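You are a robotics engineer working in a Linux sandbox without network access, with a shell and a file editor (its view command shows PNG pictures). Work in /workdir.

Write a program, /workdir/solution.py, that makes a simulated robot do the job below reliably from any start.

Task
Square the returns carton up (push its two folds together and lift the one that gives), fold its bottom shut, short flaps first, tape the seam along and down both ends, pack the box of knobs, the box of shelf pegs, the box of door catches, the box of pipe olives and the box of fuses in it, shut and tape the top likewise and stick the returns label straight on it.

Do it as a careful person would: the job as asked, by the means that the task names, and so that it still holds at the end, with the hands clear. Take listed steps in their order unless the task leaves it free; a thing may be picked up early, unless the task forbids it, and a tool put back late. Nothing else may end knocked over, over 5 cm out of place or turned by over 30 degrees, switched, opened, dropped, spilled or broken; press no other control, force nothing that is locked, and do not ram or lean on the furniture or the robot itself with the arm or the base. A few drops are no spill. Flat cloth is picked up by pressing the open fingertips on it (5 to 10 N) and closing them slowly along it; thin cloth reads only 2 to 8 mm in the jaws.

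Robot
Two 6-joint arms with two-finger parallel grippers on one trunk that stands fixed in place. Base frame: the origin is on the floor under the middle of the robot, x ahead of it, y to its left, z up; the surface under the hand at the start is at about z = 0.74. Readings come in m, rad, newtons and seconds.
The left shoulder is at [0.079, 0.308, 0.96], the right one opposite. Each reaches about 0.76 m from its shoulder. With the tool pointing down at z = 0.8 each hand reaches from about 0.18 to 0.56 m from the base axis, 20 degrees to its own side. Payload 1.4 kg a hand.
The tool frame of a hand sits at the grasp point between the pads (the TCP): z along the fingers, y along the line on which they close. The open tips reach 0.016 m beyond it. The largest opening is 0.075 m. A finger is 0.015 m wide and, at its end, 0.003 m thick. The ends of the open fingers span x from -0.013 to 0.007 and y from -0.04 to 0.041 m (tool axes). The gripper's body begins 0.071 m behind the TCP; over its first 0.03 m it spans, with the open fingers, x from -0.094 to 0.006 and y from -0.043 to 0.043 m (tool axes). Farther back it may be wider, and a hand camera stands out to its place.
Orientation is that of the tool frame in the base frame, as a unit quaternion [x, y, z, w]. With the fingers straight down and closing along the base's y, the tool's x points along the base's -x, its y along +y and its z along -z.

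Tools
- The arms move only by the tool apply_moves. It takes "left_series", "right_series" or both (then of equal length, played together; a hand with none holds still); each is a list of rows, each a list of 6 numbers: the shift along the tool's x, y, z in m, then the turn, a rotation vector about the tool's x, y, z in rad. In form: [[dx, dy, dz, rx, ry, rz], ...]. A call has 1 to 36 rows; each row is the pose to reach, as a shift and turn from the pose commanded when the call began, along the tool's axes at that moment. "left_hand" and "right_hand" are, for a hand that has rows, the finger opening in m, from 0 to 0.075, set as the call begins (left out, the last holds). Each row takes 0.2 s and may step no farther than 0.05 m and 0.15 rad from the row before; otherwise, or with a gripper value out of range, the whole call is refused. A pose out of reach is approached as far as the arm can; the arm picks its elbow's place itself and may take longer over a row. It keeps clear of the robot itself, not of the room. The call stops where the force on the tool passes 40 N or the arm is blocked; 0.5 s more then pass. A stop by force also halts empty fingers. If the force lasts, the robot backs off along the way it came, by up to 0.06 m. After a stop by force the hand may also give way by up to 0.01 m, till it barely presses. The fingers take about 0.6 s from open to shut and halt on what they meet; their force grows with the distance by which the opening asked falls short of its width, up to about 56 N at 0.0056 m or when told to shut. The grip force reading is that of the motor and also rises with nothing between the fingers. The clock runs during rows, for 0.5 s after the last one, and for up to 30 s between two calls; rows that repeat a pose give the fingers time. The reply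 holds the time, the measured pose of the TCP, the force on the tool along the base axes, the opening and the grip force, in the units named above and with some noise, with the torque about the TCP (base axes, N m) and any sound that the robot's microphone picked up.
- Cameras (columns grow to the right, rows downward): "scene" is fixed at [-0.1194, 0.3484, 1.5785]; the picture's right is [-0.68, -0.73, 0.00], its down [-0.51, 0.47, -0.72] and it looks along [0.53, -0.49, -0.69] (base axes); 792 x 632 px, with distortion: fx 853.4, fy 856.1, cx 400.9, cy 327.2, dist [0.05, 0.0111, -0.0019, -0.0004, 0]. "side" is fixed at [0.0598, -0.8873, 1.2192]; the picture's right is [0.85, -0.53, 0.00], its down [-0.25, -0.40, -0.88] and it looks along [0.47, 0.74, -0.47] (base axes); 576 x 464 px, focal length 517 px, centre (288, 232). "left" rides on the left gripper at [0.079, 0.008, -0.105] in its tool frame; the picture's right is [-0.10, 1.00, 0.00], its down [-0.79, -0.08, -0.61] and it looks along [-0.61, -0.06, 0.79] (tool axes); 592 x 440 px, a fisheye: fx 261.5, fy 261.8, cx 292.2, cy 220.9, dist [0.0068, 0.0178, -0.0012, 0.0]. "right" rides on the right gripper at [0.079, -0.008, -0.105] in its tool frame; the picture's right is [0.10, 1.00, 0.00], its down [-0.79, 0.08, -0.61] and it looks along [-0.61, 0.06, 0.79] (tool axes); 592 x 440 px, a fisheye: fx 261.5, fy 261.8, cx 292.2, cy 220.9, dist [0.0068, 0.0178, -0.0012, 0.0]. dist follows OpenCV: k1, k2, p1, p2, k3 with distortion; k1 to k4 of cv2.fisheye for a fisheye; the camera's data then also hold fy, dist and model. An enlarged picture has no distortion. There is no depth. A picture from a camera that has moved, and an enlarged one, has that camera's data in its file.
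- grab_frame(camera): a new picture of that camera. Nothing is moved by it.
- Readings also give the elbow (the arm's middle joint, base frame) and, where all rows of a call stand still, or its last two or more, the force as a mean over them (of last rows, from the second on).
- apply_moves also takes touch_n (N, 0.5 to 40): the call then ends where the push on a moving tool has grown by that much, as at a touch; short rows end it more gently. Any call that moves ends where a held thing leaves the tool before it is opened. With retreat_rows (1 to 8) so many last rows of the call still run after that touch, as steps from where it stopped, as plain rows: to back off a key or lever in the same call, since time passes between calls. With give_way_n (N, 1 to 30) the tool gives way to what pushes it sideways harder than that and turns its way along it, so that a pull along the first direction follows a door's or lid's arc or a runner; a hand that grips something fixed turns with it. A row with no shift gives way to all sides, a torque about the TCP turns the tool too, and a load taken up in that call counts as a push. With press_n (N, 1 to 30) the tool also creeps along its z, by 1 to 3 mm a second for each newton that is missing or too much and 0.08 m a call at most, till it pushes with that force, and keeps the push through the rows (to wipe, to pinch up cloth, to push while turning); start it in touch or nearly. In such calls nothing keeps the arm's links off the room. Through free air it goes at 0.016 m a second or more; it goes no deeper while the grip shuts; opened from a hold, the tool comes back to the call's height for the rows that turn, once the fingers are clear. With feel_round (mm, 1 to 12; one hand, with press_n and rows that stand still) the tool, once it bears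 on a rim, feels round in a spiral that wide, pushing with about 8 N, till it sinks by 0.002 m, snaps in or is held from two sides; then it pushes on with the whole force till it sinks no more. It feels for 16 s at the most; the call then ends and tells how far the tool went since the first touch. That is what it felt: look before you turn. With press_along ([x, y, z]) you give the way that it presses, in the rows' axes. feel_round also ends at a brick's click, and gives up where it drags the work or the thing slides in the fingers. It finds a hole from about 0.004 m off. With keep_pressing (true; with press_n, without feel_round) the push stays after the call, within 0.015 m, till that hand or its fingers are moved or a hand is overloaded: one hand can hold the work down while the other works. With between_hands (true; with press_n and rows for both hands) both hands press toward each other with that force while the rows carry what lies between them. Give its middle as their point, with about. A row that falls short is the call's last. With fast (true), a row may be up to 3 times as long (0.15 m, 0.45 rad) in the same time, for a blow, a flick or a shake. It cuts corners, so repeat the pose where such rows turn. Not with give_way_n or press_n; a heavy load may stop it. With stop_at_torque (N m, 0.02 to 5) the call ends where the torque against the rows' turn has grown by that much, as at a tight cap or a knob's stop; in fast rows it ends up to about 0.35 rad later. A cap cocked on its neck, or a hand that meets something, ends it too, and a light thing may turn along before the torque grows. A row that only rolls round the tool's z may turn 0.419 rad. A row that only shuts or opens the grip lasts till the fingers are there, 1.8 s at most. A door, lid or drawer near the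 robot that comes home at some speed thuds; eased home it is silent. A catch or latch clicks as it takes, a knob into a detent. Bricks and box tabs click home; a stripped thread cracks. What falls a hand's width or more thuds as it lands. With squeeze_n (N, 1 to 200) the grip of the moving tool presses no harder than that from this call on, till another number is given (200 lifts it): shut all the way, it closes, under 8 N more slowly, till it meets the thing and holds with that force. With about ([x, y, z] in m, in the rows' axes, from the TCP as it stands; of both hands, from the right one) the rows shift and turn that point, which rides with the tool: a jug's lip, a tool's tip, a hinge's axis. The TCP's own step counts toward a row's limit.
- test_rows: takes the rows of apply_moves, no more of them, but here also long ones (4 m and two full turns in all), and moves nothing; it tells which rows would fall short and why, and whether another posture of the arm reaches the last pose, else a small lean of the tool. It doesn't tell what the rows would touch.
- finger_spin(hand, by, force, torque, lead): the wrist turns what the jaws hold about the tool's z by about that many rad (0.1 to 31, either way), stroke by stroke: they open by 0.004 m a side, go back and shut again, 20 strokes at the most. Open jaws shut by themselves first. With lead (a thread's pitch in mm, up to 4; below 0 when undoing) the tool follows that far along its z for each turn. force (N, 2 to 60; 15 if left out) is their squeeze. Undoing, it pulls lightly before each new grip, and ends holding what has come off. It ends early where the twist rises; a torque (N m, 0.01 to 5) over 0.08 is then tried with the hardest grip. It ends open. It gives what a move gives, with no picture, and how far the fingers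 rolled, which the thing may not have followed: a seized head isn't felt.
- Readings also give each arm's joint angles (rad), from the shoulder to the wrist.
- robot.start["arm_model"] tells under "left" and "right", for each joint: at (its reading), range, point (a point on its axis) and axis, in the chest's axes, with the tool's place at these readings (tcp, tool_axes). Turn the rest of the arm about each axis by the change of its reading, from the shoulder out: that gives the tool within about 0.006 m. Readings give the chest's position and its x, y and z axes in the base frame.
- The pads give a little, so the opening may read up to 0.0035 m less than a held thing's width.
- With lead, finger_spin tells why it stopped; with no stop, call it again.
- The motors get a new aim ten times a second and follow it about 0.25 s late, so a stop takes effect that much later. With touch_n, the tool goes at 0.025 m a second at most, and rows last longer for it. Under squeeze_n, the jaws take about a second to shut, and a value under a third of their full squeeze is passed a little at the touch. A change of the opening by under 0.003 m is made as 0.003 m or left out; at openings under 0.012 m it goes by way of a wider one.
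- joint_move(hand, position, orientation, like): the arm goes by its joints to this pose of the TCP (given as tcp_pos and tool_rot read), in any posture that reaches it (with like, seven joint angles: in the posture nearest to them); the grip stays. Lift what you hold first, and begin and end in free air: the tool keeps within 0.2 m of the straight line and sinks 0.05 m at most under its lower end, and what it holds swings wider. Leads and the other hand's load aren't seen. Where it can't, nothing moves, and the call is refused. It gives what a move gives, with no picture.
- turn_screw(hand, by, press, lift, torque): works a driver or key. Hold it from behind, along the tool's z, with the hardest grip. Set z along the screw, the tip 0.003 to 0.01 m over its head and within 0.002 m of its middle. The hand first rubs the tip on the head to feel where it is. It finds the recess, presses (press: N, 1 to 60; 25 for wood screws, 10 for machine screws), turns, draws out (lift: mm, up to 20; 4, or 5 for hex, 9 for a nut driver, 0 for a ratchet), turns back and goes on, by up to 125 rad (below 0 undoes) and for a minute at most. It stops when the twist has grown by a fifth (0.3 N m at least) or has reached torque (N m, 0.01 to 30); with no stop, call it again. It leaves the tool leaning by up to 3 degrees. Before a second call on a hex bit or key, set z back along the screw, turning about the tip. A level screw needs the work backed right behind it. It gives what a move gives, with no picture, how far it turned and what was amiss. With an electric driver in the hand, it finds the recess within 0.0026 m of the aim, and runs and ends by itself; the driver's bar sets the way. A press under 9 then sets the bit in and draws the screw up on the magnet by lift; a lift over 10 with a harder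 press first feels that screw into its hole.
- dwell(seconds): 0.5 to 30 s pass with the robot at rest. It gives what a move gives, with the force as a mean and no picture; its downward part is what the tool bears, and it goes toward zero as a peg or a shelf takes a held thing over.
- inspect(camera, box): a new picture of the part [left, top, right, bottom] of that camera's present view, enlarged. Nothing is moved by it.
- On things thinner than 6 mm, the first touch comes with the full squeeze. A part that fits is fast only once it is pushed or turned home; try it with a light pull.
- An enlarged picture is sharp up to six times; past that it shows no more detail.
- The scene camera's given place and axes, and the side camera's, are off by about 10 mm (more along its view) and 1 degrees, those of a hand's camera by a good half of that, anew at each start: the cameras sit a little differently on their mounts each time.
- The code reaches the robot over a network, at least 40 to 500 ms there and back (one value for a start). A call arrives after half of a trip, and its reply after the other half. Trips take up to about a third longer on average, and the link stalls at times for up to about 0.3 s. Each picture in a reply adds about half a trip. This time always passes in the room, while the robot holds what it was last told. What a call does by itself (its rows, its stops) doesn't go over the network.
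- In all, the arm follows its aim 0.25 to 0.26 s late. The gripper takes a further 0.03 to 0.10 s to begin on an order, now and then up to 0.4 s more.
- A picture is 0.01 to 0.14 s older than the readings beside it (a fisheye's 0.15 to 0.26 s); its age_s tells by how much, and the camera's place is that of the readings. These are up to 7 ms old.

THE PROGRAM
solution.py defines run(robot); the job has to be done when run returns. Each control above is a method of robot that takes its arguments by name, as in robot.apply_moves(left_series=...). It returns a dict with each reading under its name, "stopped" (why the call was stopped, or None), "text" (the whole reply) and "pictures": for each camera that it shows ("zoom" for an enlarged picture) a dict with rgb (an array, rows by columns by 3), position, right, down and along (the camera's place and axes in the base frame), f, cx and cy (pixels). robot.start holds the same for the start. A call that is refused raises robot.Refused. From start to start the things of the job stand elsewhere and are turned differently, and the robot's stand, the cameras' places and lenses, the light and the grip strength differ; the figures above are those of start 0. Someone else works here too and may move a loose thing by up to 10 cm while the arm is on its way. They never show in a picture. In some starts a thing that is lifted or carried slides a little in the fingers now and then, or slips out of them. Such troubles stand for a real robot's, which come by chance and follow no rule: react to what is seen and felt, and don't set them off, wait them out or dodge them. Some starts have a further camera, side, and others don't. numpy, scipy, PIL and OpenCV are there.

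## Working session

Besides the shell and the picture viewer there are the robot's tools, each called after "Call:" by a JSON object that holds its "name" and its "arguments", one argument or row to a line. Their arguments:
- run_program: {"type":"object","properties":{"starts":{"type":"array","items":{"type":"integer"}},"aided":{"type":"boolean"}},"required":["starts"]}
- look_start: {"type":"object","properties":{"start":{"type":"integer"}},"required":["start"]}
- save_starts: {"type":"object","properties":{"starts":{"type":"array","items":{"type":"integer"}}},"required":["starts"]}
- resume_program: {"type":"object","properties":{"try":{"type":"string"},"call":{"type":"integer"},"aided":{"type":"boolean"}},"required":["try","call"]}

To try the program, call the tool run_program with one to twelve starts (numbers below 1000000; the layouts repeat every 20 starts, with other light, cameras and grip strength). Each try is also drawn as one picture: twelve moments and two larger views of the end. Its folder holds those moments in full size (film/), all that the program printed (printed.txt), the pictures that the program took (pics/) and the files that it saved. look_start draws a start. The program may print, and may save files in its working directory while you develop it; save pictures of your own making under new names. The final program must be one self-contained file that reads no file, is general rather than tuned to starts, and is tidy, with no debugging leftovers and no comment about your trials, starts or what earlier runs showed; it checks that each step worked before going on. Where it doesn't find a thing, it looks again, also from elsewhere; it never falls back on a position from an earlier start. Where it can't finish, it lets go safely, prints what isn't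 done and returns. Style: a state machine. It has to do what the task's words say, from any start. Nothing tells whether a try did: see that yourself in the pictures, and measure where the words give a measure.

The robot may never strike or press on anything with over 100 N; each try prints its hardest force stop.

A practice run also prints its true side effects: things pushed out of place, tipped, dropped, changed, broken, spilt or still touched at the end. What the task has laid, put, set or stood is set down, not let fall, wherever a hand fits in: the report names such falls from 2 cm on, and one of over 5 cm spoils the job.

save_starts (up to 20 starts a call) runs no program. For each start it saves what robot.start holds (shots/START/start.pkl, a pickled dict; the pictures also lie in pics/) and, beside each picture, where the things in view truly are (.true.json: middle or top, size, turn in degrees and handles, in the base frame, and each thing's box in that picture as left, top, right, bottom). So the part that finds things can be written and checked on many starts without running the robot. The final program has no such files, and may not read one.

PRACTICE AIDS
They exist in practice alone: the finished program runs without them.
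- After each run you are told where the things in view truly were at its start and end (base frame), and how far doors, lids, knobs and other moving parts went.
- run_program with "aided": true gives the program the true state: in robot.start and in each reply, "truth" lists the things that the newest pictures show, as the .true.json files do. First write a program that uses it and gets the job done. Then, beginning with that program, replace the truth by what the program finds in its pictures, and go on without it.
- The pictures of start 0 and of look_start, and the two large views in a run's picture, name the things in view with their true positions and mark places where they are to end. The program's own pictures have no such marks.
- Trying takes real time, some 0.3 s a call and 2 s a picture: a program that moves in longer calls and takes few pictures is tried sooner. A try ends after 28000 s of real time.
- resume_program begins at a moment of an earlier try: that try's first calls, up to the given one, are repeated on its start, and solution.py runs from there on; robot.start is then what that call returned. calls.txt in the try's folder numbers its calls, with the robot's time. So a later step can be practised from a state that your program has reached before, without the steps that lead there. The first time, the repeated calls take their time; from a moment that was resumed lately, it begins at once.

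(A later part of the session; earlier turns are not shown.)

```bash
cd /workdir && cat src/j_carton.py
```

```text
# ----------------------------------------------------------------------------
# Making up the carton: squaring it, standing it on end, folding its flaps and turning it over.
# ----------------------------------------------------------------------------
BOTTOM_SITES = (0.39, 0.47), (-0.15, -0.1), (-57, -49)
TOP_SITES = (0.448, 0.48), (-0.155, -0.145), (-54, -45)


def standing_carton(site):
    """The open tube on its flaps, at a place on the table."""
    return Carton(site).grounded()


def open_carton(site):
    """The carton with its bottom shut, at a place on the table."""
    return Carton(site).folded(range(4), SHUT).upended().placed(site).grounded()


def hull(T):
    """One block round a carton with its flaps straight."""
    return block(T, LENGTH + 0.03, WIDTH + 0.01, 2 * (HINGE[1] + FLAP))


def fold_fingers(carton, angle, shift, left_lean, left_out, right_out, place, force=0.0, steep=None, off=0.0):
    """Both closed hands at the folds of a lying carton whose corners stand at some angles (degrees).
    Gives for each hand its poses and its push."""
    u = heading(yaw_of(axis(carton.T, 0)))
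    v = np.cross(Z, u)
    foot = origin(carton.wall(3)) * (1, 1, 0) + (TABLE + BOARD) * Z + times(shift, u) + times(place, v)
    left_fold = foot - LENGTH / 2 * u
    right_fold = foot + LENGTH / 2 * u + WIDTH * (times(np.cos(rad(angle)), u) + times(np.sin(rad(angle)), Z))

    def leaning(lean, out):
        return axes(times(np.sin(rad(lean)), u) + times(out, v) - times(np.cos(rad(lean)), Z), x=-v)

    R = leaning(np.interp(angle, (2, 20, 45, 90, 120), (-2, -2, 10, 32, 38)), right_out)
    deep = np.interp(angle, (2, 14, 45, 100), (0.007, 0.012, 0.02, 0.028))
    right = tip_at(right_fold - times(0.003 + 0.2 * deep + off, R[..., 1]) + times(deep, R[..., 2]), R)
    R = leaning(left_lean + (45 - left_lean) * np.interp(angle, (14, 100), (0, 1)), left_out)
    left = tip_at(left_fold - times(0.004 + off, u) + times(np.interp(angle, (45, 70), (0, 0.009)), Z), R)
    down = rad(np.interp(angle, (0, 60, 105), (0, 24.6, 69)) if steep is None else steep)
    push = times(force, -times(np.cos(down), u) - times(np.sin(down), Z))
    stay = times(-dot(push, u), u) - times(np.interp(angle, (30, 60), (3, 0)) * (np.asarray(force) > 0), Z)
    return {"left": (left, stay), "right": (right, push)}


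def flap_pinch(slant, face, place, back=0.0):
    """The tool on a flap's edge, in the flap's frame: slanted in its plane, at a place along it."""
    z = vec(np.sin(slant), 0, -np.cos(slant))
    return pose(vec(place, 0, FLAP - 0.012) - times(back, z), axes(z, y=times(face, Y)))


def flap_pinches(side, slants):
    half = (WIDTH, LENGTH)[side % 2] / 2 - 0.02
    slant, face, share = choices(rad(slants), (1, -1), (0, -0.5, 0.5, 1))
    place = np.where(share == 1, -np.sign(slant), share) * half
    return flap_pinch(slant, face, place), (0.002 * np.abs(slant) + 0.03 * np.abs(place))[:, 0]


def apart(carton, side):
    """A carton's blocks but for one upper flap, and that flap."""
    blocks = carton.blocks()
    flap = blocks.pop(3 * side + 1)
    return blocks, [flap]


def flap_tips(carton, side, angles):
    """Where a fingertip bears on the outside of a flap."""
    return at(carton.flap(side, rad(angles)), (0, -0.004, 0.066))


class Folding(Boxing):
    def off_course(self, hand):
        arm = self.arms[hand]
        return origin(arm.now) - origin(arm.goal)

    def choose_site(self, ideal, behind):
        """A place for the carton near the ideal ones (a table of x, y and heading), with some room behind."""
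        (front, _), _ = self.table
        xs, ys, yaws = ideal
        x, y, yaw = choices(xs[0] + np.arange(-0.03, 0.1, 0.005), ys[0] + np.arange(-0.07, 0.07, 0.005), np.arange(-66, -40, 3))
        sites = lying(x, y, TABLE, rad(yaw))
        foot = at(sites, vec(*choices((-1, 1), (-1, 1)), 0)[:, 0] * (LENGTH / 2, WIDTH / 2, 0))
        swing = at(sites, ground((-0.13, 0.13), (-0.1, behind), 0.05, 0.02).reshape(-1, 3))
        fixed = off_blocks(swing, self.blocks((*FIXTURES, "carton", *BOXES))).min(1)
        cost = (np.abs(x - xs[0]) + 0.7 * np.abs(y - np.interp(x, xs, ys)) + 0.002 * np.abs(yaw - np.interp(x, xs, yaws)))[:, 0]
        cost += 5 * np.maximum(front - 0.03 - foot[..., 0].min(1), 0) + 5 * np.maximum(0.015 - fixed, 0)
        site = sites[np.argmin(cost), 0]
        note("site", origin(site).round(3), deg(yaw_of(axis(site, 0))).round(), cost.min().round(3))  # DEV
        return site

    def keep_out(self):
        """Where no box may lie while the carton is squared, stood up and turned over."""
        wall = level(self.carton.wall(3) @ pose(R=rot(X, -SHUT)), TABLE)
        way = between(wall @ pose((0.03, 0.03, 0)), self.bottom_site, np.linspace(0.3, 1, 4))
        return [block(wall @ pose((-LENGTH / 2 - 0.02, 0, 0)), 0.05, 0.07, 0.2), *(block(T, 0.26, 0.19, 0.2) for T in way),
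                block(wall @ pose((LENGTH / 2 + WIDTH + 0.03, -0.05, 0)), 0.1, 0.25, 0.2),
                block(self.bottom_site @ pose((0, 0.02, 0)), 0.28, 0.25, 0.2), block(self.top_site, 0.29, 0.23, 0.2),
                block(self.bottom_site @ pose((0.15, 0, 0)), 0.2, 0.2, 0.2)]

    def plan_squaring(self):
        """How far the carton is shifted, how the fingers lean, and where along the folds they bear."""
        carton, others = self.carton, self.blocks((*FIXTURES, "carton"))
        u = axis(carton.T, 0)
        shifts = np.arange(0, 0.13, 0.02)
        bent = Carton(carton.T, rad(140))
        bent = bent.placed(shifted(bent.T, origin(carton.wall(3)) - origin(bent.wall(3))))
        P = np.concatenate([at(T, vec(*choices(*[np.linspace(-1, 1, 9)] * 2), 0)[:, 0, [0, 2, 1]] * half)
                            for T, half in bent.blocks()[6:9]])
        room = off_blocks(P + times(shifts, u)[:, None], others).min(1)
        shift = shifts[np.argmax(np.minimum(room, 0.02) - 0.01 * np.abs(shifts - 0.02))]
        left_lean, left_out, right_out, place = choices((25, 33, 41), (0.1, 0.3, 0.5), (0.1, 0.25, 0.4, 0.55), (0, -0.025, 0.025))
        angle = np.array([2, 45, 70, 105, 137])
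        fingers = fold_fingers(carton, angle, shift * np.interp(angle, (70, 105), (0, 1)), left_lean, left_out, right_out,
                               place, vec(16, 7, 5.5, 5.5, 6))
        before = fold_fingers(carton, angle[:1], 0, left_lean, left_out, right_out, place, off=0.014)
        scores = []
        for hand, (poses, push) in fingers.items():
            poses, push = (v[..., :4 + (hand == "right"), :] for v in (poses.reshape(*poses.shape[:2], 16), push))
            poses = poses.reshape(*poses.shape[:2], 4, 4)
            poses, push = chained(raised(before[hand][0], 0.04), poses), np.insert(push, 0, 0, -2)
            scores.append(self.rate(hand, poses, but=("table", "carton"), gripped=self.room["table"],
                                    wrench=np.concatenate([push, 0 * push], -1)))
        score = np.minimum(np.min(scores, 0), 0.012) - (0.0002 * (left_lean - 25) + 0.004 * (left_out + right_out) + 0.08 * np.abs(place))[:, 0]
        k = best(score + 0.01, "square the carton")
        note("  squaring", shift, left_lean[k], left_out[k], right_out[k], place[k], scores[0][k].round(3), scores[1][k].round(3))  # DEV
        return shift, [v[k, 0] for v in (left_lean, left_out, right_out, place)]

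    def open_out(self):
        """Pushes the flat carton's folds together, lifts the right one, and bends the corners well past square."""
        shift, style = self.plan_squaring()

        def fingers(angle, force=0.0, hands=HANDS, **more):
            angle = np.atleast_1d(angle).astype(float)
            moved = shift * (1 if "steep" in more else np.interp(angle, (70, 105), (0, 1)))
            found = fold_fingers(carton, angle, moved, *style, force, **more)
            return {hand: Path(*found[hand]) for hand in hands}

        carton = self.carton
        self.travel({hand: raised(path.poses[0], 0.05) for hand, path in fingers(2, off=0.014).items()}, dict.fromkeys(HANDS, 0))
        self.confirm_carton()
        carton = self.carton
        self.move({hand: raised(path.poses, vec(0.03, 0.005)) for hand, path in fingers(2, off=0.014).items()})
        self.settle(*HANDS)
        self.move({hand: raised(path.poses, -0.002) for hand, path in fingers(2, off=0.01).items()}, speed=0.05)
        self.move(fingers(2, 3), speed=0.05)
        self.move(fingers(2, 16), speed=0.06, turn=0.3)
        for angles in (np.linspace(4, 45, 22), np.linspace(48, 105, 20)):
            self.move(fingers(angles, np.minimum(16, 5 / np.sin(rad(np.minimum(angles, 65))))), speed=0.05)
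            if norm(self.off_course("right")) > 0.06:
                raise Trouble("the right finger has lost the fold")
        left, u = self.arms["left"].now, axis(carton.T, 0)
        self.move({"left": chained(shifted(left, 0.02 * (Z - u)), shifted(left, 0.14 * Z - 0.1 * u))})
        self.overbend(lambda angles, force: fingers(angles, force, ["right"], steep=75), 105, 137)
        return shifted(carton.wall(3), shift * u)

    def overbend(self, finger, start, most):
        self.move(finger(np.arange(start, most + 1, 4), 6), speed=0.05, hold=10)
        angles = np.arange(most, 84, -4)
        self.move(finger(angles, np.interp(angles, (90, most), (0, 6))), speed=0.06)
        self.move({"right": shifted(self.arms["right"].goal, 0.05 * Z + 0.03 * axis(self.carton.T, 0))})

    def bend_further(self):
        """Bends a tube that has sprung back too far past square once more."""
        carton, (_, style) = self.carton, self.plan_squaring()
        start = deg(carton.corner)

        def finger(angles, force, off=0.0):
            return {"right": Path(*fold_fingers(carton, np.atleast_1d(angles), 0, *style, force, 75, off)["right"])}

        self.approach("right", hovering(finger(start, 0, 0.012)["right"].poses, 0.05), 0)
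        self.move(finger(start, 0, 0.012))
        self.overbend(finger, start, 141)
        return carton.wall(3)

    def lying_tube(self, wall, corner):
        tube = Carton(self.carton.T, corner)
        return tube.placed(shifted(tube.T, origin(wall) - origin(tube.wall(3))))

    def square(self):
        wall = self.open_out() if self.carton.corner < rad(45) else self.bend_further()
        shapes = [self.lying_tube(wall, corner) for corner in (rad(85), rad(65), FLAT)]
        self.eyes.expect(shapes[0], carton_doubt(0.012, 0.06, 0.08))
        self.stand_back()
        self.watch(shapes=shapes)
        if self.carton.corner < rad(78):
            raise Trouble("the carton isn't square")

    def tipping(self, tilt, low, high):
        """The lying tube's poses as it is tipped onto its far end by some angles (degrees) and carried to the site."""
        edge = vec(0, -WIDTH / 2 - BOARD, -HINGE[1] - FLAP)
        start = lying(*at(self.carton.T, edge)[:2], TABLE, yaw_of(axis(self.carton.T, 0)))
        s = np.clip((tilt - low) / (high - low), 0, 1)
        foot = raised(between(start, self.site @ pose(edge * Y), s), np.interp(s, (0, 0.2, 0.8, 1), (0, 0.015, 0.015, 0)))
        return foot @ pose(R=rot(X, rad(90 - tilt))) @ pose(-edge)

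    def stand(self):
        """Stands the tube on its top flaps, by its uppermost bottom flap. That is pinched for the middle part
        of the way; before and after, it lies loosely between the fingers."""
        def hands(grip, tilt, low, high):
            flap = inv(self.carton.T) @ self.carton.flap(1, self.carton.flaps[1, 1])
            turned, placed = (self.tipping(t, low, high) @ flap @ grip for t in (np.clip(tilt, low, high), tilt))
            return pose(origin(placed), turned[..., :3, :3])

        grips, cost = flap_pinches(1, np.arange(-60, 61, 10))
        plans = []
        for hand, low, high in [(hand, low, high) for hand in HANDS for low in (15, 28) for high in (70, 80)]:
            room = 1
            for tilt in (0, low, (low + high) / 2, high, 90):
                poses = hands(grips, np.array([tilt], float), low, high)
                solid, flap = apart(self.carton.placed(self.tipping(tilt, low, high)), 1)
                poses = chained(backed(poses, 0.045), poses) if tilt in (0, 90) else poses
                room = np.minimum(room, self.rate(hand, poses, 0.04, ["carton"], solid, gripped=flap))
            score = np.minimum(room, 0.015) - 1.5 * cost + 0.0001 * (high - low)
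            plans.append((score.max(), hand, grips[np.argmax(score), 0], low, high))
        _, hand, grip, low, high = plans[best(np.array([plan[0] for plan in plans]), "stand the carton up")]
        note("  stand", hand, low, high, origin(grip).round(3), axis(grip, 2).round(2))  # DEV

        def poses(*tilts):
            return hands(grip, np.hstack(tilts).astype(float), low, high)

        tilts = np.linspace(0, 90, 7)
        self.approach(hand, chained(backed(poses(0), 0.05), poses(tilts)), 0.06,
                      sweep=[hull(T) for T in self.tipping(tilts, low, high)])
        self.confirm_carton()
        self.move({hand: chained(backed(poses(0), 0.03), poses(0))}, speed=0.08)
        self.move({hand: poses(3)}, speed=0.03, grip={hand: 0.022})
        self.move({hand: poses(np.linspace(3, low, 6))}, speed=0.06, grip={hand: 0}, squeeze_n=10)
        self.pinch(hand)
        self.arms[hand].take(CARTON_WEIGHT, at(inv(poses(low)[0]), origin(self.tipping(low, low, high))))
        self.move({hand: poses(np.linspace(low, high, 11)[1:-1])}, turn=0.5)
        self.arms[hand].let_go()
        self.move({hand: poses(high)}, speed=0.04)
        self.move({hand: poses(np.linspace(high, 90, 6))}, speed=0.06, grip={hand: 0.024})
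        self.move({hand: backed(poses(90), 0.045)}, speed=0.06, grip={hand: 0.06})
        shapes = [Carton(self.tipping(90, low, high), self.carton.corner), self.carton]
        self.eyes.expect(shapes[0], carton_doubt(0.012, 0.08, 0.06, dict.fromkeys(LONG, 0.1)))
        self.stand_back()
        self.watch(shapes=shapes)
        if not self.on_end():
            raise Trouble("the carton hasn't stayed on end")

    def on_end(self):
        return axis(self.carton.T, 2)[2] > 0.9

    def pinch(self, hand):
        self.grip({hand: 0}, squeeze_n=40)
        if not 0.0009 < self.arms[hand].width < 0.008:
            raise Trouble(f"the {hand} hand has missed the flap")

    def plan_pinch(self, side, cartons, why):
        """The hand and the grip that can follow a flap through some states of the carton."""
        grips, cost = flap_pinches(side, np.arange(-90, 91, 10))
        plans = []
        for hand in HANDS:
            room = 1
            for carton in cartons:
                poses = carton.flap(side, carton.flaps[1, side]) @ grips
                solid, flap = apart(carton, side)
                poses, width = (chained(backed(poses, 0.045), poses), 0.04) if carton is cartons[0] else (poses, 0)
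                room = np.minimum(room, self.rate(hand, poses, width, ["carton"], solid + self.load(), gripped=flap))
            score = np.minimum(room, 0.015) - cost
            plans.append((score.max() + 0.006, hand, grips[np.argmax(score), 0]))
        plan = max(plans, key=lambda plan: plan[0])
        note("  pinch", why, side, plan[1], round(plan[0], 4), origin(plan[2]).round(3), axis(plan[2], 2).round(2))  # DEV
        return plan

    def take_flap(self, hand, side, grip, later, sweep=()):
        """Pinches a flap, with the other arm clear of the poses that are to follow."""
        def pinching():
            return self.carton.flap(side, self.carton.flaps[1, side]) @ grip

        self.approach(hand, chained(backed(pinching(), 0.045), later), 0.05, sweep=sweep)
        self.confirm_carton()
        self.move({hand: chained(backed(pinching(), 0.03), pinching())}, speed=0.08)
        self.pinch(hand)

    def centre(self):
        """Draws the carton to the site by a long flap, unless it is there."""
        def at_site(share=1.0):
            return self.carton.placed(between(self.carton.T, raised(self.site, origin(self.carton.T)[2] - TABLE), share))

        for _ in range(3):
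            distance, angle = gap(self.carton.T, at_site().T)
            if max(distance, 0.15 * angle) < (0.012 if self.tries[self.state] else 0.028):
                return
            plans = [(*self.plan_pinch(side, [self.carton, at_site(0.5), at_site()], "centre"), side) for side in LONG]
            _, hand, grip, side = plans[best(np.array([plan[0] for plan in plans]), "draw the carton into place")]
            self.take_flap(hand, side, grip, at_site().flap(side, self.carton.flaps[1, side]) @ grip, at_site().blocks())
            way = np.array([at_site(s).flap(side, self.carton.flaps[1, side]) @ grip for s in np.linspace(0, 1, 6)])
            self.move({hand: way}, speed=0.06, turn=0.4, hold=1)
            self.move({hand: backed(way[-1], 0.045)}, speed=0.06, grip={hand: 0.05})
            self.eyes.expect(at_site(), carton_doubt(0.01, 0.06, 0.04, {side: 0.1}))
            self.watch()

    def crease(self, side):
        """Pinches a flap and turns it in, so that its crease gives."""
        start = self.carton.flaps[1, side]
        for angle in rad([[45], [58, 45]][side % 2]):
            score, hand, grip = self.plan_pinch(side, [self.carton.folded([side], a) for a in np.linspace(start, angle, 3)], "crease")
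            if score > 0.004:
                break
        best(np.array([score]), "fold a flap")
        rest, (down, twist) = 0.43 * angle, [(4, 0.3), (5, 0.45)][side % 2]
        self.take_flap(hand, side, grip, self.carton.flap(side, np.linspace(start, angle, 3)) @ grip)
        hinge = axis(self.carton.hinge(side), 0)
        poses = self.carton.flap(side, np.linspace(self.carton.flaps[1, side], angle, 12)[1:]) @ grip
        self.move({hand: Path(poses, -down * Z, NOWHERE, -twist * hinge)}, speed=0.05, turn=0.45, hold=3)
        loose = self.carton.flap(side, rest) @ grip
        self.move({hand: loose}, speed=0.06, grip={hand: 0.05})
        self.move({hand: backed(loose, 0.045)})
        self.eyes.expect(self.carton.folded([side], rest), carton_doubt(0.008, 0.06, 0.05, {side: 0.15}))
        self.watch()

    def plan_push(self, sides, angles):
        """For each hand, the tool axes with which its fingertip can push its flap through some angles."""
        carton, found = self.carton, {}
        R = aimed(*choices(rad(np.arange(-180, 180, 20)), rad(np.arange(10, 61, 10)), rad(np.arange(-180, 180, 30))))
        for hand, side in sides.items():
            poses = tip_at(flap_tips(carton, side, angles), R)
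            room = self.rate(hand, backed(poses[:, :1], 0.05))
            for i, angle in enumerate(angles):
                bent = carton.folded(sides.values(), rad(angle + 8)).blocks()
                room = np.minimum(room, self.rate(hand, poses[:, i:i + 1], but=["carton"], touched=bent + self.load()))
            score = np.minimum(room, 0.015) + 0.004 * np.minimum(R[:, 0, :, 2] @ axis(carton.wall(side), 1), 0.5)
            keep = np.argsort(-score)[:120:2]
            arm = self.arms[hand]
            found[hand] = R[keep, 0], score[keep], arm.balls(arm.linkage.inverse(poses[keep])[0], 0)
        (left, left_score, (P, radii)), (right, right_score, other) = found["left"], found["right"]
        room = np.array([off_balls(middles, radii, *other).min(-1) for middles in P])
        score = np.minimum(np.minimum.outer(left_score, right_score), room - 0.006) + 0.2 * np.add.outer(left_score, right_score)
        i, j = np.unravel_index(np.argmax(score), score.shape)
        return score[i, j], {"left": left[i], "right": right[j]}

    def push_pair(self, pair, most, rest):
        """Pushes two opposite flaps in together, to some angle (degrees), and lets them spring back."""
        start = deg(min(self.carton.flaps[1, side] for side in pair)) - 12
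        sides = dict(zip(HANDS, sorted(pair, key=lambda side: -origin(self.carton.wall(side))[1])))
        score, R = self.plan_push(sides, np.linspace(start, min(most, 135), 4))
        best(np.array([score + 0.004]), "push two flaps in")

        def fingers(angles, force=0.0):
            return {hand: Path(tip_at(flap_tips(self.carton, side, angles), R[hand]),
                               times(force, axis(self.carton.flap(side, rad(angles)), 1))) for hand, side in sides.items()}

        def reached():
            tips = [at(inv(self.carton.hinge(side)) @ self.arms[hand].now, TIP) for hand, side in sides.items()]
            note("    tips", [(round(deg(math.atan2(y, z)) + 3.5), round(math.hypot(y, z), 3)) for _, y, z in tips])  # DEV
            return min(deg(math.atan2(y, z)) for _, y, z in tips) + 3.5

        self.travel({hand: backed(path.poses[0], 0.045) for hand, path in fingers(vec(start)).items()}, dict.fromkeys(HANDS, 0))
        self.confirm_carton()
        self.move(fingers(vec(start)))
        aim, angle, force = start, start, 4.0
        for _ in range(12):
            before, angle = angle, reached()
            if angle > most - 4 or (aim == most and most - 9 < angle < before + 2):
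                break
            force = np.clip(force + 10 * rad(aim - angle - 4), 3, 10)
            angles = np.linspace(max(angle, aim - 10), min(most, angle + 30), 7)[1:]
            self.move(fingers(angles, force), speed=0.09)
            aim = angles[-1]
        self.move(fingers(vec(aim), force), hold=6)
        reached()  # DEV
        back = np.linspace(aim, rest - 25, 12)
        self.move(fingers(back, np.interp(back, (rest, aim), (0, 2))))
        self.move({hand: hovering(self.arms[hand].goal, 0.05) for hand in HANDS}, speed=0.15)
        self.eyes.expect(self.carton.folded(pair, rad(rest)), carton_doubt(0.008, 0.06, 0.05, dict.fromkeys(pair, 0.1)))
        self.stand_back()
        self.watch()

    def least(self, pair):
        return deg(min(self.carton.flaps[1, side] for side in pair))

    def fold_short(self):
        """Folds the short flaps so far past shut that they stay level."""
        self.centre()
        for side in SHORT:
            if self.least([side]) < 12:
                self.crease(side)
        for most in (152, 162):
            if self.least(SHORT) < 84:
                self.push_pair(SHORT, most, 0.59 * most)
        if self.least(SHORT) < 80:
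            raise Trouble("the short flaps don't stay down")

    def fold_long(self):
        """Folds the long flaps so far that one hand can hold both down."""
        self.centre()
        for side in LONG:
            if self.least([side]) < 12:
                self.crease(side)
        if self.least(LONG) < 44:
            self.push_pair(LONG, 92, 52)
        if self.least(LONG) < 40:
            raise Trouble("the long flaps don't stay folded")

    def turn_over(self):
        """Lifts the carton between two fingertips that lie below its middle, so that it swings round,
        carries it to the site and rolls it down onto its taped bottom."""
        carton = self.carton
        pivot = level(carton.T @ pose((0, -0.033, -0.032)), origin(carton.T)[2] - 0.032)
        up = pivot @ pose(vec(0, (0, 0.015, 0.035, 0.05), (0, 0.025, 0.045, 0.068)))
        arc = rad([-12, 0, 12, 24, 36, 46, 54])
        down = self.top_site @ pose(vec(0, 0.14 * np.sin(arc) - 0.087, 0.14 * np.cos(arc)))
        over = between(up[-1], level(down[0], origin(up[-1])[2]), vec(0.33, 0.66, 1))
        R = aimed(*choices(rad(np.arange(-180, 180, 15)), rad(np.arange(20, 81, 10)), rad(np.arange(-180, 180, 30))))

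        def fingers(hand, R, lines, force=0.0, off=0.0):
            out = axis(lines, 0) * (1 if hand == "right" else -1)
            return tip_at(origin(lines) + out * (LENGTH / 2 + BOARD - 0.001 + off), R), -force * out + 0.55 * (force > 2) * Z

        chosen = {}
        for hand in HANDS:
            room = self.rate(hand, fingers(hand, R, chained(up[0], down[-1]), off=0.03)[0], but=["carton"])
            for line in (up[:1], up[-1:], over[-1:], down[-1:]):
                poses, push = fingers(hand, R, line, 9)
                room = np.minimum(room, self.rate(hand, poses, but=["carton"], touched=[block(line[0], LENGTH + BOARD, 0.3, 0.3)],
                                                  wrench=np.hstack([push, 0 * push])))
            score = np.minimum(room, 0.012) + 0.01 * R[:, 0, :, 2] @ unit(push[0])
            chosen[hand] = R[best(np.where(room > 0, score, -1), "turn the carton over"), 0]

        def both(lines, force=0.0, off=0.0):
            return {hand: Path(*fingers(hand, chosen[hand], lines.reshape(-1, 4, 4), force, off)) for hand in HANDS}

        self.travel({hand: path.poses[0] for hand, path in both(up[0], off=0.03).items()}, dict.fromkeys(HANDS, 0))
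        self.confirm_carton()
        up = level(self.carton.T, origin(carton.T)[2]) @ inv(level(carton.T, origin(carton.T)[2])) @ up
        self.move(both(up[0], off=0.01))
        self.settle(*HANDS)
        self.move(both(up[0]), speed=0.05)
        self.move(both(up[0], 9), speed=0.05)
        self.move(both(up[1:], 9), speed=0.04, hold=4)
        self.move(both(over, 9), speed=0.06)
        self.move(both(down, 9), speed=0.04)
        self.move(both(down[-1], off=0.03), speed=0.06)
        upright = self.carton.upended().placed(self.top_site).grounded()
        tipped = [upright.placed(self.top_site @ pose(R=rot(X, k * SHUT))).grounded() for k in (1, -1)]
        self.eyes.expect(upright, carton_doubt(0.012, 0.06, 0.01, dict.fromkeys(range(4), 0.07)))
        self.stand_back()
        self.watch(shapes=[upright, *tipped, carton.upended()])
```

```bash
cd /workdir && cat src/k_tape.py src/l_label.py
```

```text
# ----------------------------------------------------------------------------
# Taping. The right hand draws the gun over the carton from its +x end to its -x end, the handle leading,
# while the left hand holds the flaps and the carton down.
# ----------------------------------------------------------------------------
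END = LENGTH / 2 + BOARD
DOWN_THE_END = 0.052


def handle_grip(place, lean, side, cant=0.0):
    """The tool in the gun's frame, leaning toward the roller and canted round the handle.
    Its camera is on the roller's side, or (-1) on the other."""
    R = rot(X, cant) @ axes(vec(np.sin(lean), 0, -np.cos(lean)), x=times(side, X))
    return pose(vec(place, HANDLE[1], 0.008 * np.abs(cant) - 0.002), R)


HANDLE_OPENING = 0.054
WORKING_GRIP = handle_grip(-0.19, rad(22), 1)


def gun_at(carton, x, z, tilt):
    """The gun with its roller at a place in the plane of the seam, its handle raised by some angle (degrees)."""
    ahead = vec(np.cos(rad(tilt)), 0, -np.sin(rad(tilt)))
    side = vec(np.sin(rad(tilt)), 0, np.cos(rad(tilt)))
    return carton.T @ pose(vec(x, 0, z), columns(ahead, side, np.cross(ahead, side)))


def gun_way(first, last):
    """Places and tilts of the gun: up the first end, along the top and down the other end, for the cut."""
    x = vec(END + ROLLER, END + ROLLER, 0.075, 0, ROLLER - END, -END - ROLLER, -END - ROLLER)
    z = vec(LID - DOWN_THE_END, LID, LID + ROLLER, LID + ROLLER, LID + ROLLER, LID - DOWN_THE_END, LID - DOWN_THE_END)
    return x, z, vec(first, first, first - 20, (first + last) / 2 - 10, last + 10, last, 60)


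class Taping(Folding):
    def rate_handle(self, poses):
        """How well the right hand can come down on the lying gun in each of some poses."""
        return self.rate("right", chained(over(poses, 0.07), poses), HANDLE_OPENING, ("table", GUN), gripped=self.room["table"])

    def shift_gun(self, places, worth):
        """Carries the gun close over the table, in whatever grip serves, to the best of some places."""
        def way(place, share):
            return between(self.things[GUN].T @ pose(HANDLE), place @ pose(HANDLE), share) @ pose(-HANDLE)

        place, lean, side, cant = choices((-0.195, -0.235, -0.275), rad([-22, -10, 0, 10, 22, 34, 46]), (1, -1), rad([0, -12, -26, -40]))
        grips, gun, arm = handle_grip(place, lean, side, cant), self.things[GUN], self.arms["right"]
        picks = self.rate_handle(gun.T @ grips)
        picks[gaps_of(arm.balls(arm.linkage.inverse(gun.T @ grips[:, 0])[0], 0.02), [], gripped=gun.bounds()) < -0.008] = -1
        ease = np.minimum(picks, 0.01) + (0.2 * place + 0.05 * cant - 0.015 * np.abs(lean))[:, 0]
        plans = [(-1,)]
        for i in [i for i in np.argsort(-ease) if picks[i] > 0.003]:
            room = np.minimum(self.rate_handle(places[:, None] @ grips[i]),
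                              self.rate("right", way(places[:, None], vec(0.25, 0.5, 0.75)) @ grips[i], 0.02, ("table", GUN)))
            score = np.where(room > 0.003, ease[i] + np.minimum(room, 0.012) + worth + 1, -1)
            if score.max(initial=-1) > 0:
                plans.append((score.max(), i, np.argmax(score)))
            if len(plans) > 8:
                break
        _, i, k = plans[best(np.array([plan[0] for plan in plans]), "shift the gun")]
        note("  gun to", origin(places[k]).round(3), deg(yaw_of(axis(places[k], 0))).round(), place[i], deg(lean[i]), side[i], deg(cant[i]))  # DEV
        self.grasp("right", GUN, grips[i, 0], HANDLE_OPENING)
        poses = raised(way(places[k], np.linspace(0, 1, 9)) @ grips[i, 0], 0.012)
        self.move({"right": poses}, speed=0.08, turn=0.5, hold=1)
        self.leave("right", places[k], HANDLE_OPENING)

    def gun_places(self, reach, turns):
        """Free places for the gun round the one where it was found, and how far they are from that."""
        line = np.linspace(-reach, reach, 15 if reach > 0.03 else 5)
        dx, dy, turn = choices(line, line, turns)
        middle = self.gun_home @ pose(GUN_MIDDLE)
        places = (shifted(middle, vec(dx, dy, 0)) @ pose(R=rot(Z, turn)) @ pose(-GUN_MIDDLE))[:, 0]
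        zone = [block(site, LENGTH + 0.3, WIDTH + 0.15, 0.3) for site in (self.bottom_site, self.top_site) if reach > 0.03]
        free = self.free_places(self.things[GUN], places, 0.015, [GUN], zone)
        return places[free], (np.hypot(dx, dy) + 0.08 * np.abs(turn))[free, 0]

    def resting_places(self):
        """Places where the gun can be taken and laid down in the working grip."""
        places, far = self.gun_places(0.22, rad(np.arange(0, 101, 10)))
        room = self.rate_handle(places[:, None] @ WORKING_GRIP)
        return places[room > 0.008], (np.minimum(room, 0.018) - 0.1 * far)[room > 0.008]

    def take_gun(self):
        for _ in range(3):
            if self.rate_handle(self.things[GUN].T @ WORKING_GRIP[None, None])[0] < 0.004:
                self.shift_gun(*self.resting_places())
        self.pick("right", GUN, WORKING_GRIP, HANDLE_OPENING)

    def lay_gun(self):
        places, worth = self.resting_places()
        self.put("right", places[best(worth + 1, "lay the gun down")], HANDLE_OPENING)

    def stow_gun(self):
        """Puts the gun back as it was found."""
        for _ in range(3):
            distance, angle = gap(self.things[GUN].T @ pose(GUN_MIDDLE), self.gun_home @ pose(GUN_MIDDLE))
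            if distance < 0.026 and angle < rad(14):
                return
            places, far = self.gun_places(0.014, rad([-8, -4, 0, 4, 8]))
            self.shift_gun(places, -0.6 * far)
        raise Trouble("the gun isn't back in its place")

    def plan_taping(self, carton):
        """The gun's tilts at the two ends, and the left hand's holds across the seam and beside it."""
        shut, right, left = carton.folded(range(4), SHUT), self.arms["right"], self.arms["left"]
        balls = Gun().balls()
        held = np.column_stack([at(inv(WORKING_GRIP), balls[:, :3]), balls[:, 3]])
        first, last = choices((95, 100, 105, 110), (15, 20, 25, 30, 35))
        poses = gun_at(carton, *(np.broadcast_to(v, (len(first), 1, 7))[:, 0] for v in gun_way(first, last))) @ WORKING_GRIP
        room = self.rate("right", poses, 0.02, ["carton", GUN], touched=shut.blocks(), held=held)
        k = int(np.argmax(np.minimum(room, 0.012) - 0.0002 * (np.abs(first - 105) + np.abs(last - 25))[:, 0]))
        middles, radii = right.linkage.balls(right.linkage.inverse(poses[k])[0], 0.02, held)

        def hold(poses, width, force, stages, cost, **exempt):
            other = middles[stages].reshape(-1, 3), np.tile(radii, len(middles[stages]))
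            wrench = np.append(-force * Z, NOWHERE)
            room = np.minimum(self.rate("left", chained(raised(poses, 0.07), poses), width, ["carton", GUN], other=other, **exempt),
                              self.rate("left", poses, width, list(self.room), wrench=wrench))
            lead = gap(left.linkage.forward(left.bearing(poses[:, 0], wrench)[1]), poses[:, 0])[0]
            room = np.minimum(room, 0.5 * (0.105 - lead))
            i = int(np.argmax(np.minimum(room, 0.015) - 0.05 * lead - cost[:, 0]))
            return room[i], inv(carton.T) @ poses[i, 0]

        x, lean, tip, turn, face = choices((-0.01, -0.03, -0.05, -0.07), rad(np.arange(0, 46, 5)), rad([-8, 0, 8]), rad([-15, 0, 15]), (0, math.pi))
        across = hold(carton.T @ tip_at(vec(x, 0, LID), rot(X, tip) @ aimed(turn, lean, face)), OPEN, 18, slice(3),
                      0.05 * np.abs(x + 0.03) + 0.02 * np.abs(tip) + 0.015 * np.abs(turn), gripped=shut.blocks())
        x, y, yaw, lean, roll = choices((-0.05, -0.025, 0, 0.025), (0.066, -0.066), rad(np.arange(-160, 21, 20)),
                                        rad(np.arange(10, 51, 10)), rad(np.arange(-180, 180, 30)))
        beside = hold(tip_at(at(carton.T, vec(x, y, LID)), aimed(yaw, lean, roll)), 0, 14, slice(2, None),
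                      0.05 * np.abs(x + 0.025), touched=shut.blocks())
        note("  taping", first[k], last[k], room[k].round(3), across[0].round(3), origin(across[1]).round(3), axis(across[1], 2).round(2), beside[0].round(3), origin(beside[1]).round(3), axis(beside[1], 2).round(2))  # DEV
        return min(room[k], across[0], beside[0]), (first[k, 0], last[k, 0]), across[1], beside[1]

    def hold_flaps(self, hold):
        """Presses both long flaps down with the open left hand, then narrows it to the seam."""
        self.travel({"left": raised(self.carton.T @ hold, 0.085)}, {"left": OPEN}, margin=0.015)
        self.confirm_carton(["left"])
        T = self.carton.T @ hold
        self.move({"left": raised(T, 0.07)})
        self.settle("left")
        self.move({"left": Path(raised(T, vec(0.045, 0.02, 0)), times(vec(2, 10, 18), -Z))}, speed=0.06)
        self.move({"left": Path(T, -15 * Z)}, grip={"left": 0.03}, hold=3)
        self.eyes.expect(self.carton.folded(range(4), SHUT), carton_doubt(0.005, 0.04, 0.03))
        if self.off_course("left")[2] > 0.015:
            raise Trouble("the flaps haven't gone down")

    def gauge_gun(self):
        """Looks at the gun in the hand, for where its roller is."""
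        name, grip, width = self.holding["right"]
        tool = self.arms["right"].now
        gun = HeldGun(tool, grip)
        views = self.views(corners(gun.bounds()))
        for view in views:
            view.screen = view.screen[:-len(self.arms["right"].held)]
        fit = self.eyes.refine(gun, views, vec(0.003, 0.001, 0.003, 0.01, 0.05, 0.01), self.screens(), starts=(30, 4, 1))
        self.show("gauge", views, fit)  # DEV
        note("  roller in hand off by", (1000 * at(inv(gun.T), origin(fit.thing.T))).round(1))  # DEV
        if fit.share > 0.4:
            self.holding["right"] = name, inv(fit.thing.T) @ tool, width

    def tape(self):
        """One strip: up the first end, along the seam, down the other end, and the cut."""
        if "right" not in self.holding:
            self.watch()
            self.centre()
            self.take_gun()
        score, (first, last), across, beside = self.plan_taping(self.carton)
        best(np.array([score + 0.004]), "tape the carton where it stands")
        arm = self.arms["right"]

        def roller():
            p = at(inv(self.carton.T) @ arm.now @ inv(self.holding["right"][1]), NOWHERE)
            note("    roller", (1000 * p).round(), self.heard)  # DEV
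            return p

        def draw(x, z, tilt, push=NOWHERE, speed=0.04, **options):
            grip = self.holding["right"][1]
            poses = gun_at(self.carton, np.atleast_1d(x), z, np.asarray(tilt, float)) @ grip
            self.move({"right": Path(poses, along(self.carton.T, push), origin(inv(grip)))}, speed, 0.45, **options)
            self.check_hold("right")

        xs, zs, tilts = gun_way(first, last)
        self.approach("right", gun_at(self.carton, xs[:3] + vec(0.035, 0, 0), zs[:3], tilts[:3]) @ WORKING_GRIP, margin=0.018)
        self.hold_flaps(across)
        self.gauge_gun()
        self.watch()
        draw(xs[0] + 0.012, zs[0], first)
        self.settle("right")
        draw(xs[0] - 0.006, zs[0], first)
        x, self.heard = roller()[0], []
        draw(x, zs[0], first, -5 * X, speed=0.08, hold=1)
        draw(x, LID - 0.012, first, -5 * X, hold=1)
        roller()  # DEV
        draw(x, roller()[2], first, speed=0.08)
        draw(vec(x + 0.004, x, END - 0.012), vec(LID, LID + 0.026, LID + 0.022), first - vec(0, 5, 10), speed=0.06)
        self.settle("right")
        draw(END - 0.012, zs[2] - 0.006, first - 10)
        z = roller()[2]
        draw(END - 0.012, z, first - 10, vec(-1, 0, -8), speed=0.08, hold=1)
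        draw(xs[2], z, tilts[2], vec(-2, 0, -8))
        roller()  # DEV
        self.shift_hold(beside)
        draw(xs[3:5], z, tilts[3:5], vec(-2, 0, -7), speed=0.05, hold=1)
        draw(roller()[0], z, tilts[4], speed=0.08)
        self.eyes.loosen(carton_doubt(0.003, 0.02))
        self.watch(["left"])
        draw(vec(-END, xs[5] - 0.012, xs[5] - 0.01), vec(z + 0.008, z, LID - 0.012), last, speed=0.06)
        self.settle("right")
        draw(xs[5] + 0.006, LID - 0.012, last)
        x = roller()[0]
        draw(x, LID - 0.012, last, 5 * X, speed=0.08, hold=1)
        draw(x, zs[5], last, 5 * X, hold=1)
        roller()  # DEV
        self.cut(lambda tilt, force: draw(roller()[0], zs[5], tilt, force * X, speed=0.05))
        draw(vec(x, x - 0.03, x - 0.035), vec(zs[5], zs[5], LID + 0.04), 55, speed=0.08)
        self.lift_left()
        self.stand_back(["left"])
        self.lay_gun()

    def lift_left(self):
        T = self.arms["left"].now
        self.move({"left": chained(T, raised(T, 0.055))}, speed=0.12)

    def shift_hold(self, beside):
        """Takes the left hand off the seam and presses the carton down beside it."""
        self.lift_left()
        self.travel({"left": raised(self.carton.T @ beside, 0.035)}, {"left": 0}, margin=0.012)
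        self.eyes.loosen(carton_doubt(0.003, 0.02, flaps=dict.fromkeys(LONG, 0.06)))
        self.watch(["left"])
        T = self.carton.T @ beside
        self.move({"left": Path(chained(raised(T, 0.02), T, T), times(vec(0, 0, 14), -Z))}, speed=0.08)

    def cut(self, tilt_to):
        """Tilts the gun against the end till its blade is heard to part the tape."""
        self.heard = []
        for tilt, force in ((45, 4), (56, 5), (66, 6), (75, 6)):
            tilt_to(tilt, force)
            if "snap" in self.heard:
                return

    def taped_shares(self):
        """How much of the seam, and of its way down each end, shows tape."""
        carton, shares = self.carton, []
        down = LID - np.arange(0.006, 0.036, 0.003)
        for part, hand, normal in ((vec(np.arange(0.006 - END, END - 0.005, 0.004), 0, LID), "right", Z),
                                   (vec(END, 0, down), "right", X), (vec(-END, 0, down), "left", -X)):
            P = at(carton.T, part[:, None] + times(vec(-0.012, 0.012, -0.05, 0.05), Y) + 0.002 * normal)
            self.face(hand, P.mean((0, 1)), along(carton.T, normal), 0.7)
            tones, seen = self.eyes.take(hand).sample(P, carton.blocks())
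            strength = norm(tones[..., 1:])
            more = strength[:, :2].mean(1) - np.median(strength[:, 2:][seen[:, 2:]]) if seen[:, 2:].any() else 0
            shares.append(np.mean((more > 0.18)[seen[:, :2].all(1)]) if seen[:, :2].all(1).any() else 0.0)
            note("  tape", "".join("?" if not s else str(int(np.clip(10 * m, 0, 9))) for m, s in zip(more + 0 * strength[:, 0], seen[:, :2].all(1))))  # DEV
        return shares

    def check_tape(self):
        self.eyes.loosen(carton_doubt(0.006, 0.05, flaps=dict.fromkeys(LONG, 0.04)))
        self.watch()
        seam, *ends = self.taped_shares()
        note("  taped", np.round([seam, *ends], 2))  # DEV
        return seam > 0.9 and min(ends) > 0.6 and self.least(LONG) > 80


# ----------------------------------------------------------------------------
# The label. The left hand carries it by its free end, the right fingertip presses it on.
# ----------------------------------------------------------------------------
LABEL_BITE = vec(-0.04, 0, 0)


def label_grip(pitch, skew, face, droop=0.0):
    """The tool in the label's frame with the jaws above and below its free end, the whole tipped by droop."""
    R = rot(Y, droop) @ rot(Z, skew) @ axes(vec(np.cos(pitch), 0, -np.sin(pitch)), y=times(face, Z))
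    return tip_at(LABEL_BITE, R)


class Labelling(Taping):
    def label_place(self, side):
        return self.carton.T @ pose(vec(0, 0.044 * side, LID + 0.001))

    def plan_label(self):
        """The left hand's grip on the label, the long flap that it goes on, and the right hand's tool axes."""
        pitch, skew, face, side = choices(rad([12, 16, 20, 25]), rad(np.arange(-30, 31, 10)), (1, -1), (1, -1))
        taking = self.things[LABEL].T @ label_grip(pitch, skew, face)
        laying = raised(self.label_place(side) @ label_grip(pitch, skew, face, rad([-5, 15])), vec(0.08, 0.006))
        room = np.minimum(self.rate("left", chained(backed(taking, 0.045), taking, raised(taking, 0.1)), 0.03, [LABEL],
                                    touched=self.room[LABEL][1:]),
                          self.rate("left", chained(laying, backed(laying[:, 1:], 0.05)), 0.012, ["carton"], touched=self.carton.blocks()))
        cost = 0.01 * np.abs(pitch - rad(15)) + 0.012 * np.abs(skew)
        k = best(np.where(room > -0.002, np.minimum(room, 0.008) - cost[:, 0] + 0.1, -1), "carry the label")
        yaw, lean, roll = choices(rad(np.arange(-60, 140, 20)), rad(np.arange(10, 51, 10)), rad(np.arange(-180, 180, 30)))
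        dabs = tip_at(at(self.label_place(side[k, 0]), vec((0.036, 0.036, -0.04), 0, (0, 0.04, 0))), aimed(yaw, lean, roll))
        room = np.minimum(*(self.rate("right", poses, 0, ["carton"], touched=self.carton.blocks(), other=other) for poses, other in (
            (dabs[:, :2], self.swept("left", laying[k, 1:], 0.012)), (dabs[:, 2:], None))))
        i = best(np.minimum(room, 0.012) - 0.006 * lean[:, 0] + 0.008, "press the label on")
        note("  label", deg(pitch[k]), deg(skew[k]), face[k], side[k], deg(yaw[i]), deg(lean[i]), deg(roll[i]))  # DEV
        return (pitch[k, 0], skew[k, 0], face[k, 0]), side[k, 0], dabs[i, 0, :3, :3]

    def peel_label(self, style):
        def taking():
            return self.things[LABEL].T @ label_grip(*style)

        self.approach("left", chained(backed(taking(), 0.05), taking()), 0.03, margin=0.015)
        if not self.confirm(LABEL, "left"):
            raise Moved("the label's feeder has moved")
        label, T = self.things[LABEL], taking()
        self.move({"left": shifted(T, -0.03 * axis(label.T, 0))})
        self.settle("left")
        self.move({"left": T}, speed=0.05)
        self.settle("left")
        self.grip({"left": 0}, squeeze_n=30)
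        self.move({"left": shifted(T, along(label.T, vec((-0.005, -0.015, -0.03, -0.04), 0, (0.02, 0.045, 0.08, 0.12))))}, speed=0.05)
        self.room[LABEL] = self.room[LABEL][1:]
        self.arms["left"].take(0.0, NOWHERE, np.array([(*at(inv(label_grip(*style)), (x, 0, -0.015)), 0.04) for x in (-0.01, 0.03)]))
        self.label_in_hand = style

    def dab(self, R, place, x):
        """Presses the right fingertip on the label at some places along it, without wiping."""
        for T in tip_at(at(place, vec(x, 0, 0)), R):
            self.move({"right": Path(chained(raised(T, 0.015), T, T, T, raised(T, 0.015)), times(vec(0, 0, 6, 0, 0), -Z))}, speed=0.07)

    def label(self):
        self.watch()
        style, side, R = self.plan_label()
        self.peel_label(style)

        def laying(height, droop):
            return raised(self.label_place(side) @ label_grip(*style, rad(droop)), height)

        self.approach("left", chained(laying(0.08, -5), laying(0.006, 15)), margin=0.015)
        self.eyes.loosen(carton_doubt(0.003, 0.015))
        self.watch()
        place = self.label_place(side)
        self.move({"left": laying(0.06, -5)})
        self.settle("left", within=0.001)
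        self.move({"left": laying(vec(0.04, 0.022, 0.006), vec(-5, 3, 15))}, speed=0.04)
        self.arms["left"].let_go()
        far = tip_at(at(place, (0.036, 0, 0)), R)
        self.travel({"right": raised(far, 0.04)}, {"right": 0}, margin=0.012)
        self.move({"right": Path(chained(far, far), times(vec(0, 6), -Z))}, speed=0.06)
        self.grip({"left": 0.012})
        self.label_in_hand = None
        away = -axis(place, 0)
        self.move({"left": shifted(laying(0.012, 10), 0.045 * away)}, speed=0.03)
        self.move({"left": shifted(laying(0.08, 5), 0.08 * away), "right": chained(far, raised(far, 0.015))})
        self.approach("right", raised(tip_at(at(place, vec((0, -0.04), 0, 0)), R), 0.015), margin=0.01)
        self.dab(R, place, (0, -0.04))
        self.move({"right": raised(self.arms["right"].goal, 0.05)})
        self.stand_back()
        self.check_label(side)

    def check_label(self, side):
        self.eyes.loosen(carton_doubt(0.004, 0.03))
        self.watch()
        fit = self.eyes.refine(Label().placed(self.label_place(side)), self.views_seen, doubt(0.01, 0.15), starts=(40, 4, 1))
        self.show("label", self.views_seen, fit)  # DEV
        off = inv(self.label_place(side)) @ fit.thing.T
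        note("  label off", origin(off).round(3), deg(yaw_of(axis(off, 0))).round(1))  # DEV
        if fit.share < 0.4:
            raise Trouble("the label isn't seen on the carton")
        if abs(yaw_of(axis(off, 0))) > rad(10):
            print("The label lies askew.")
```

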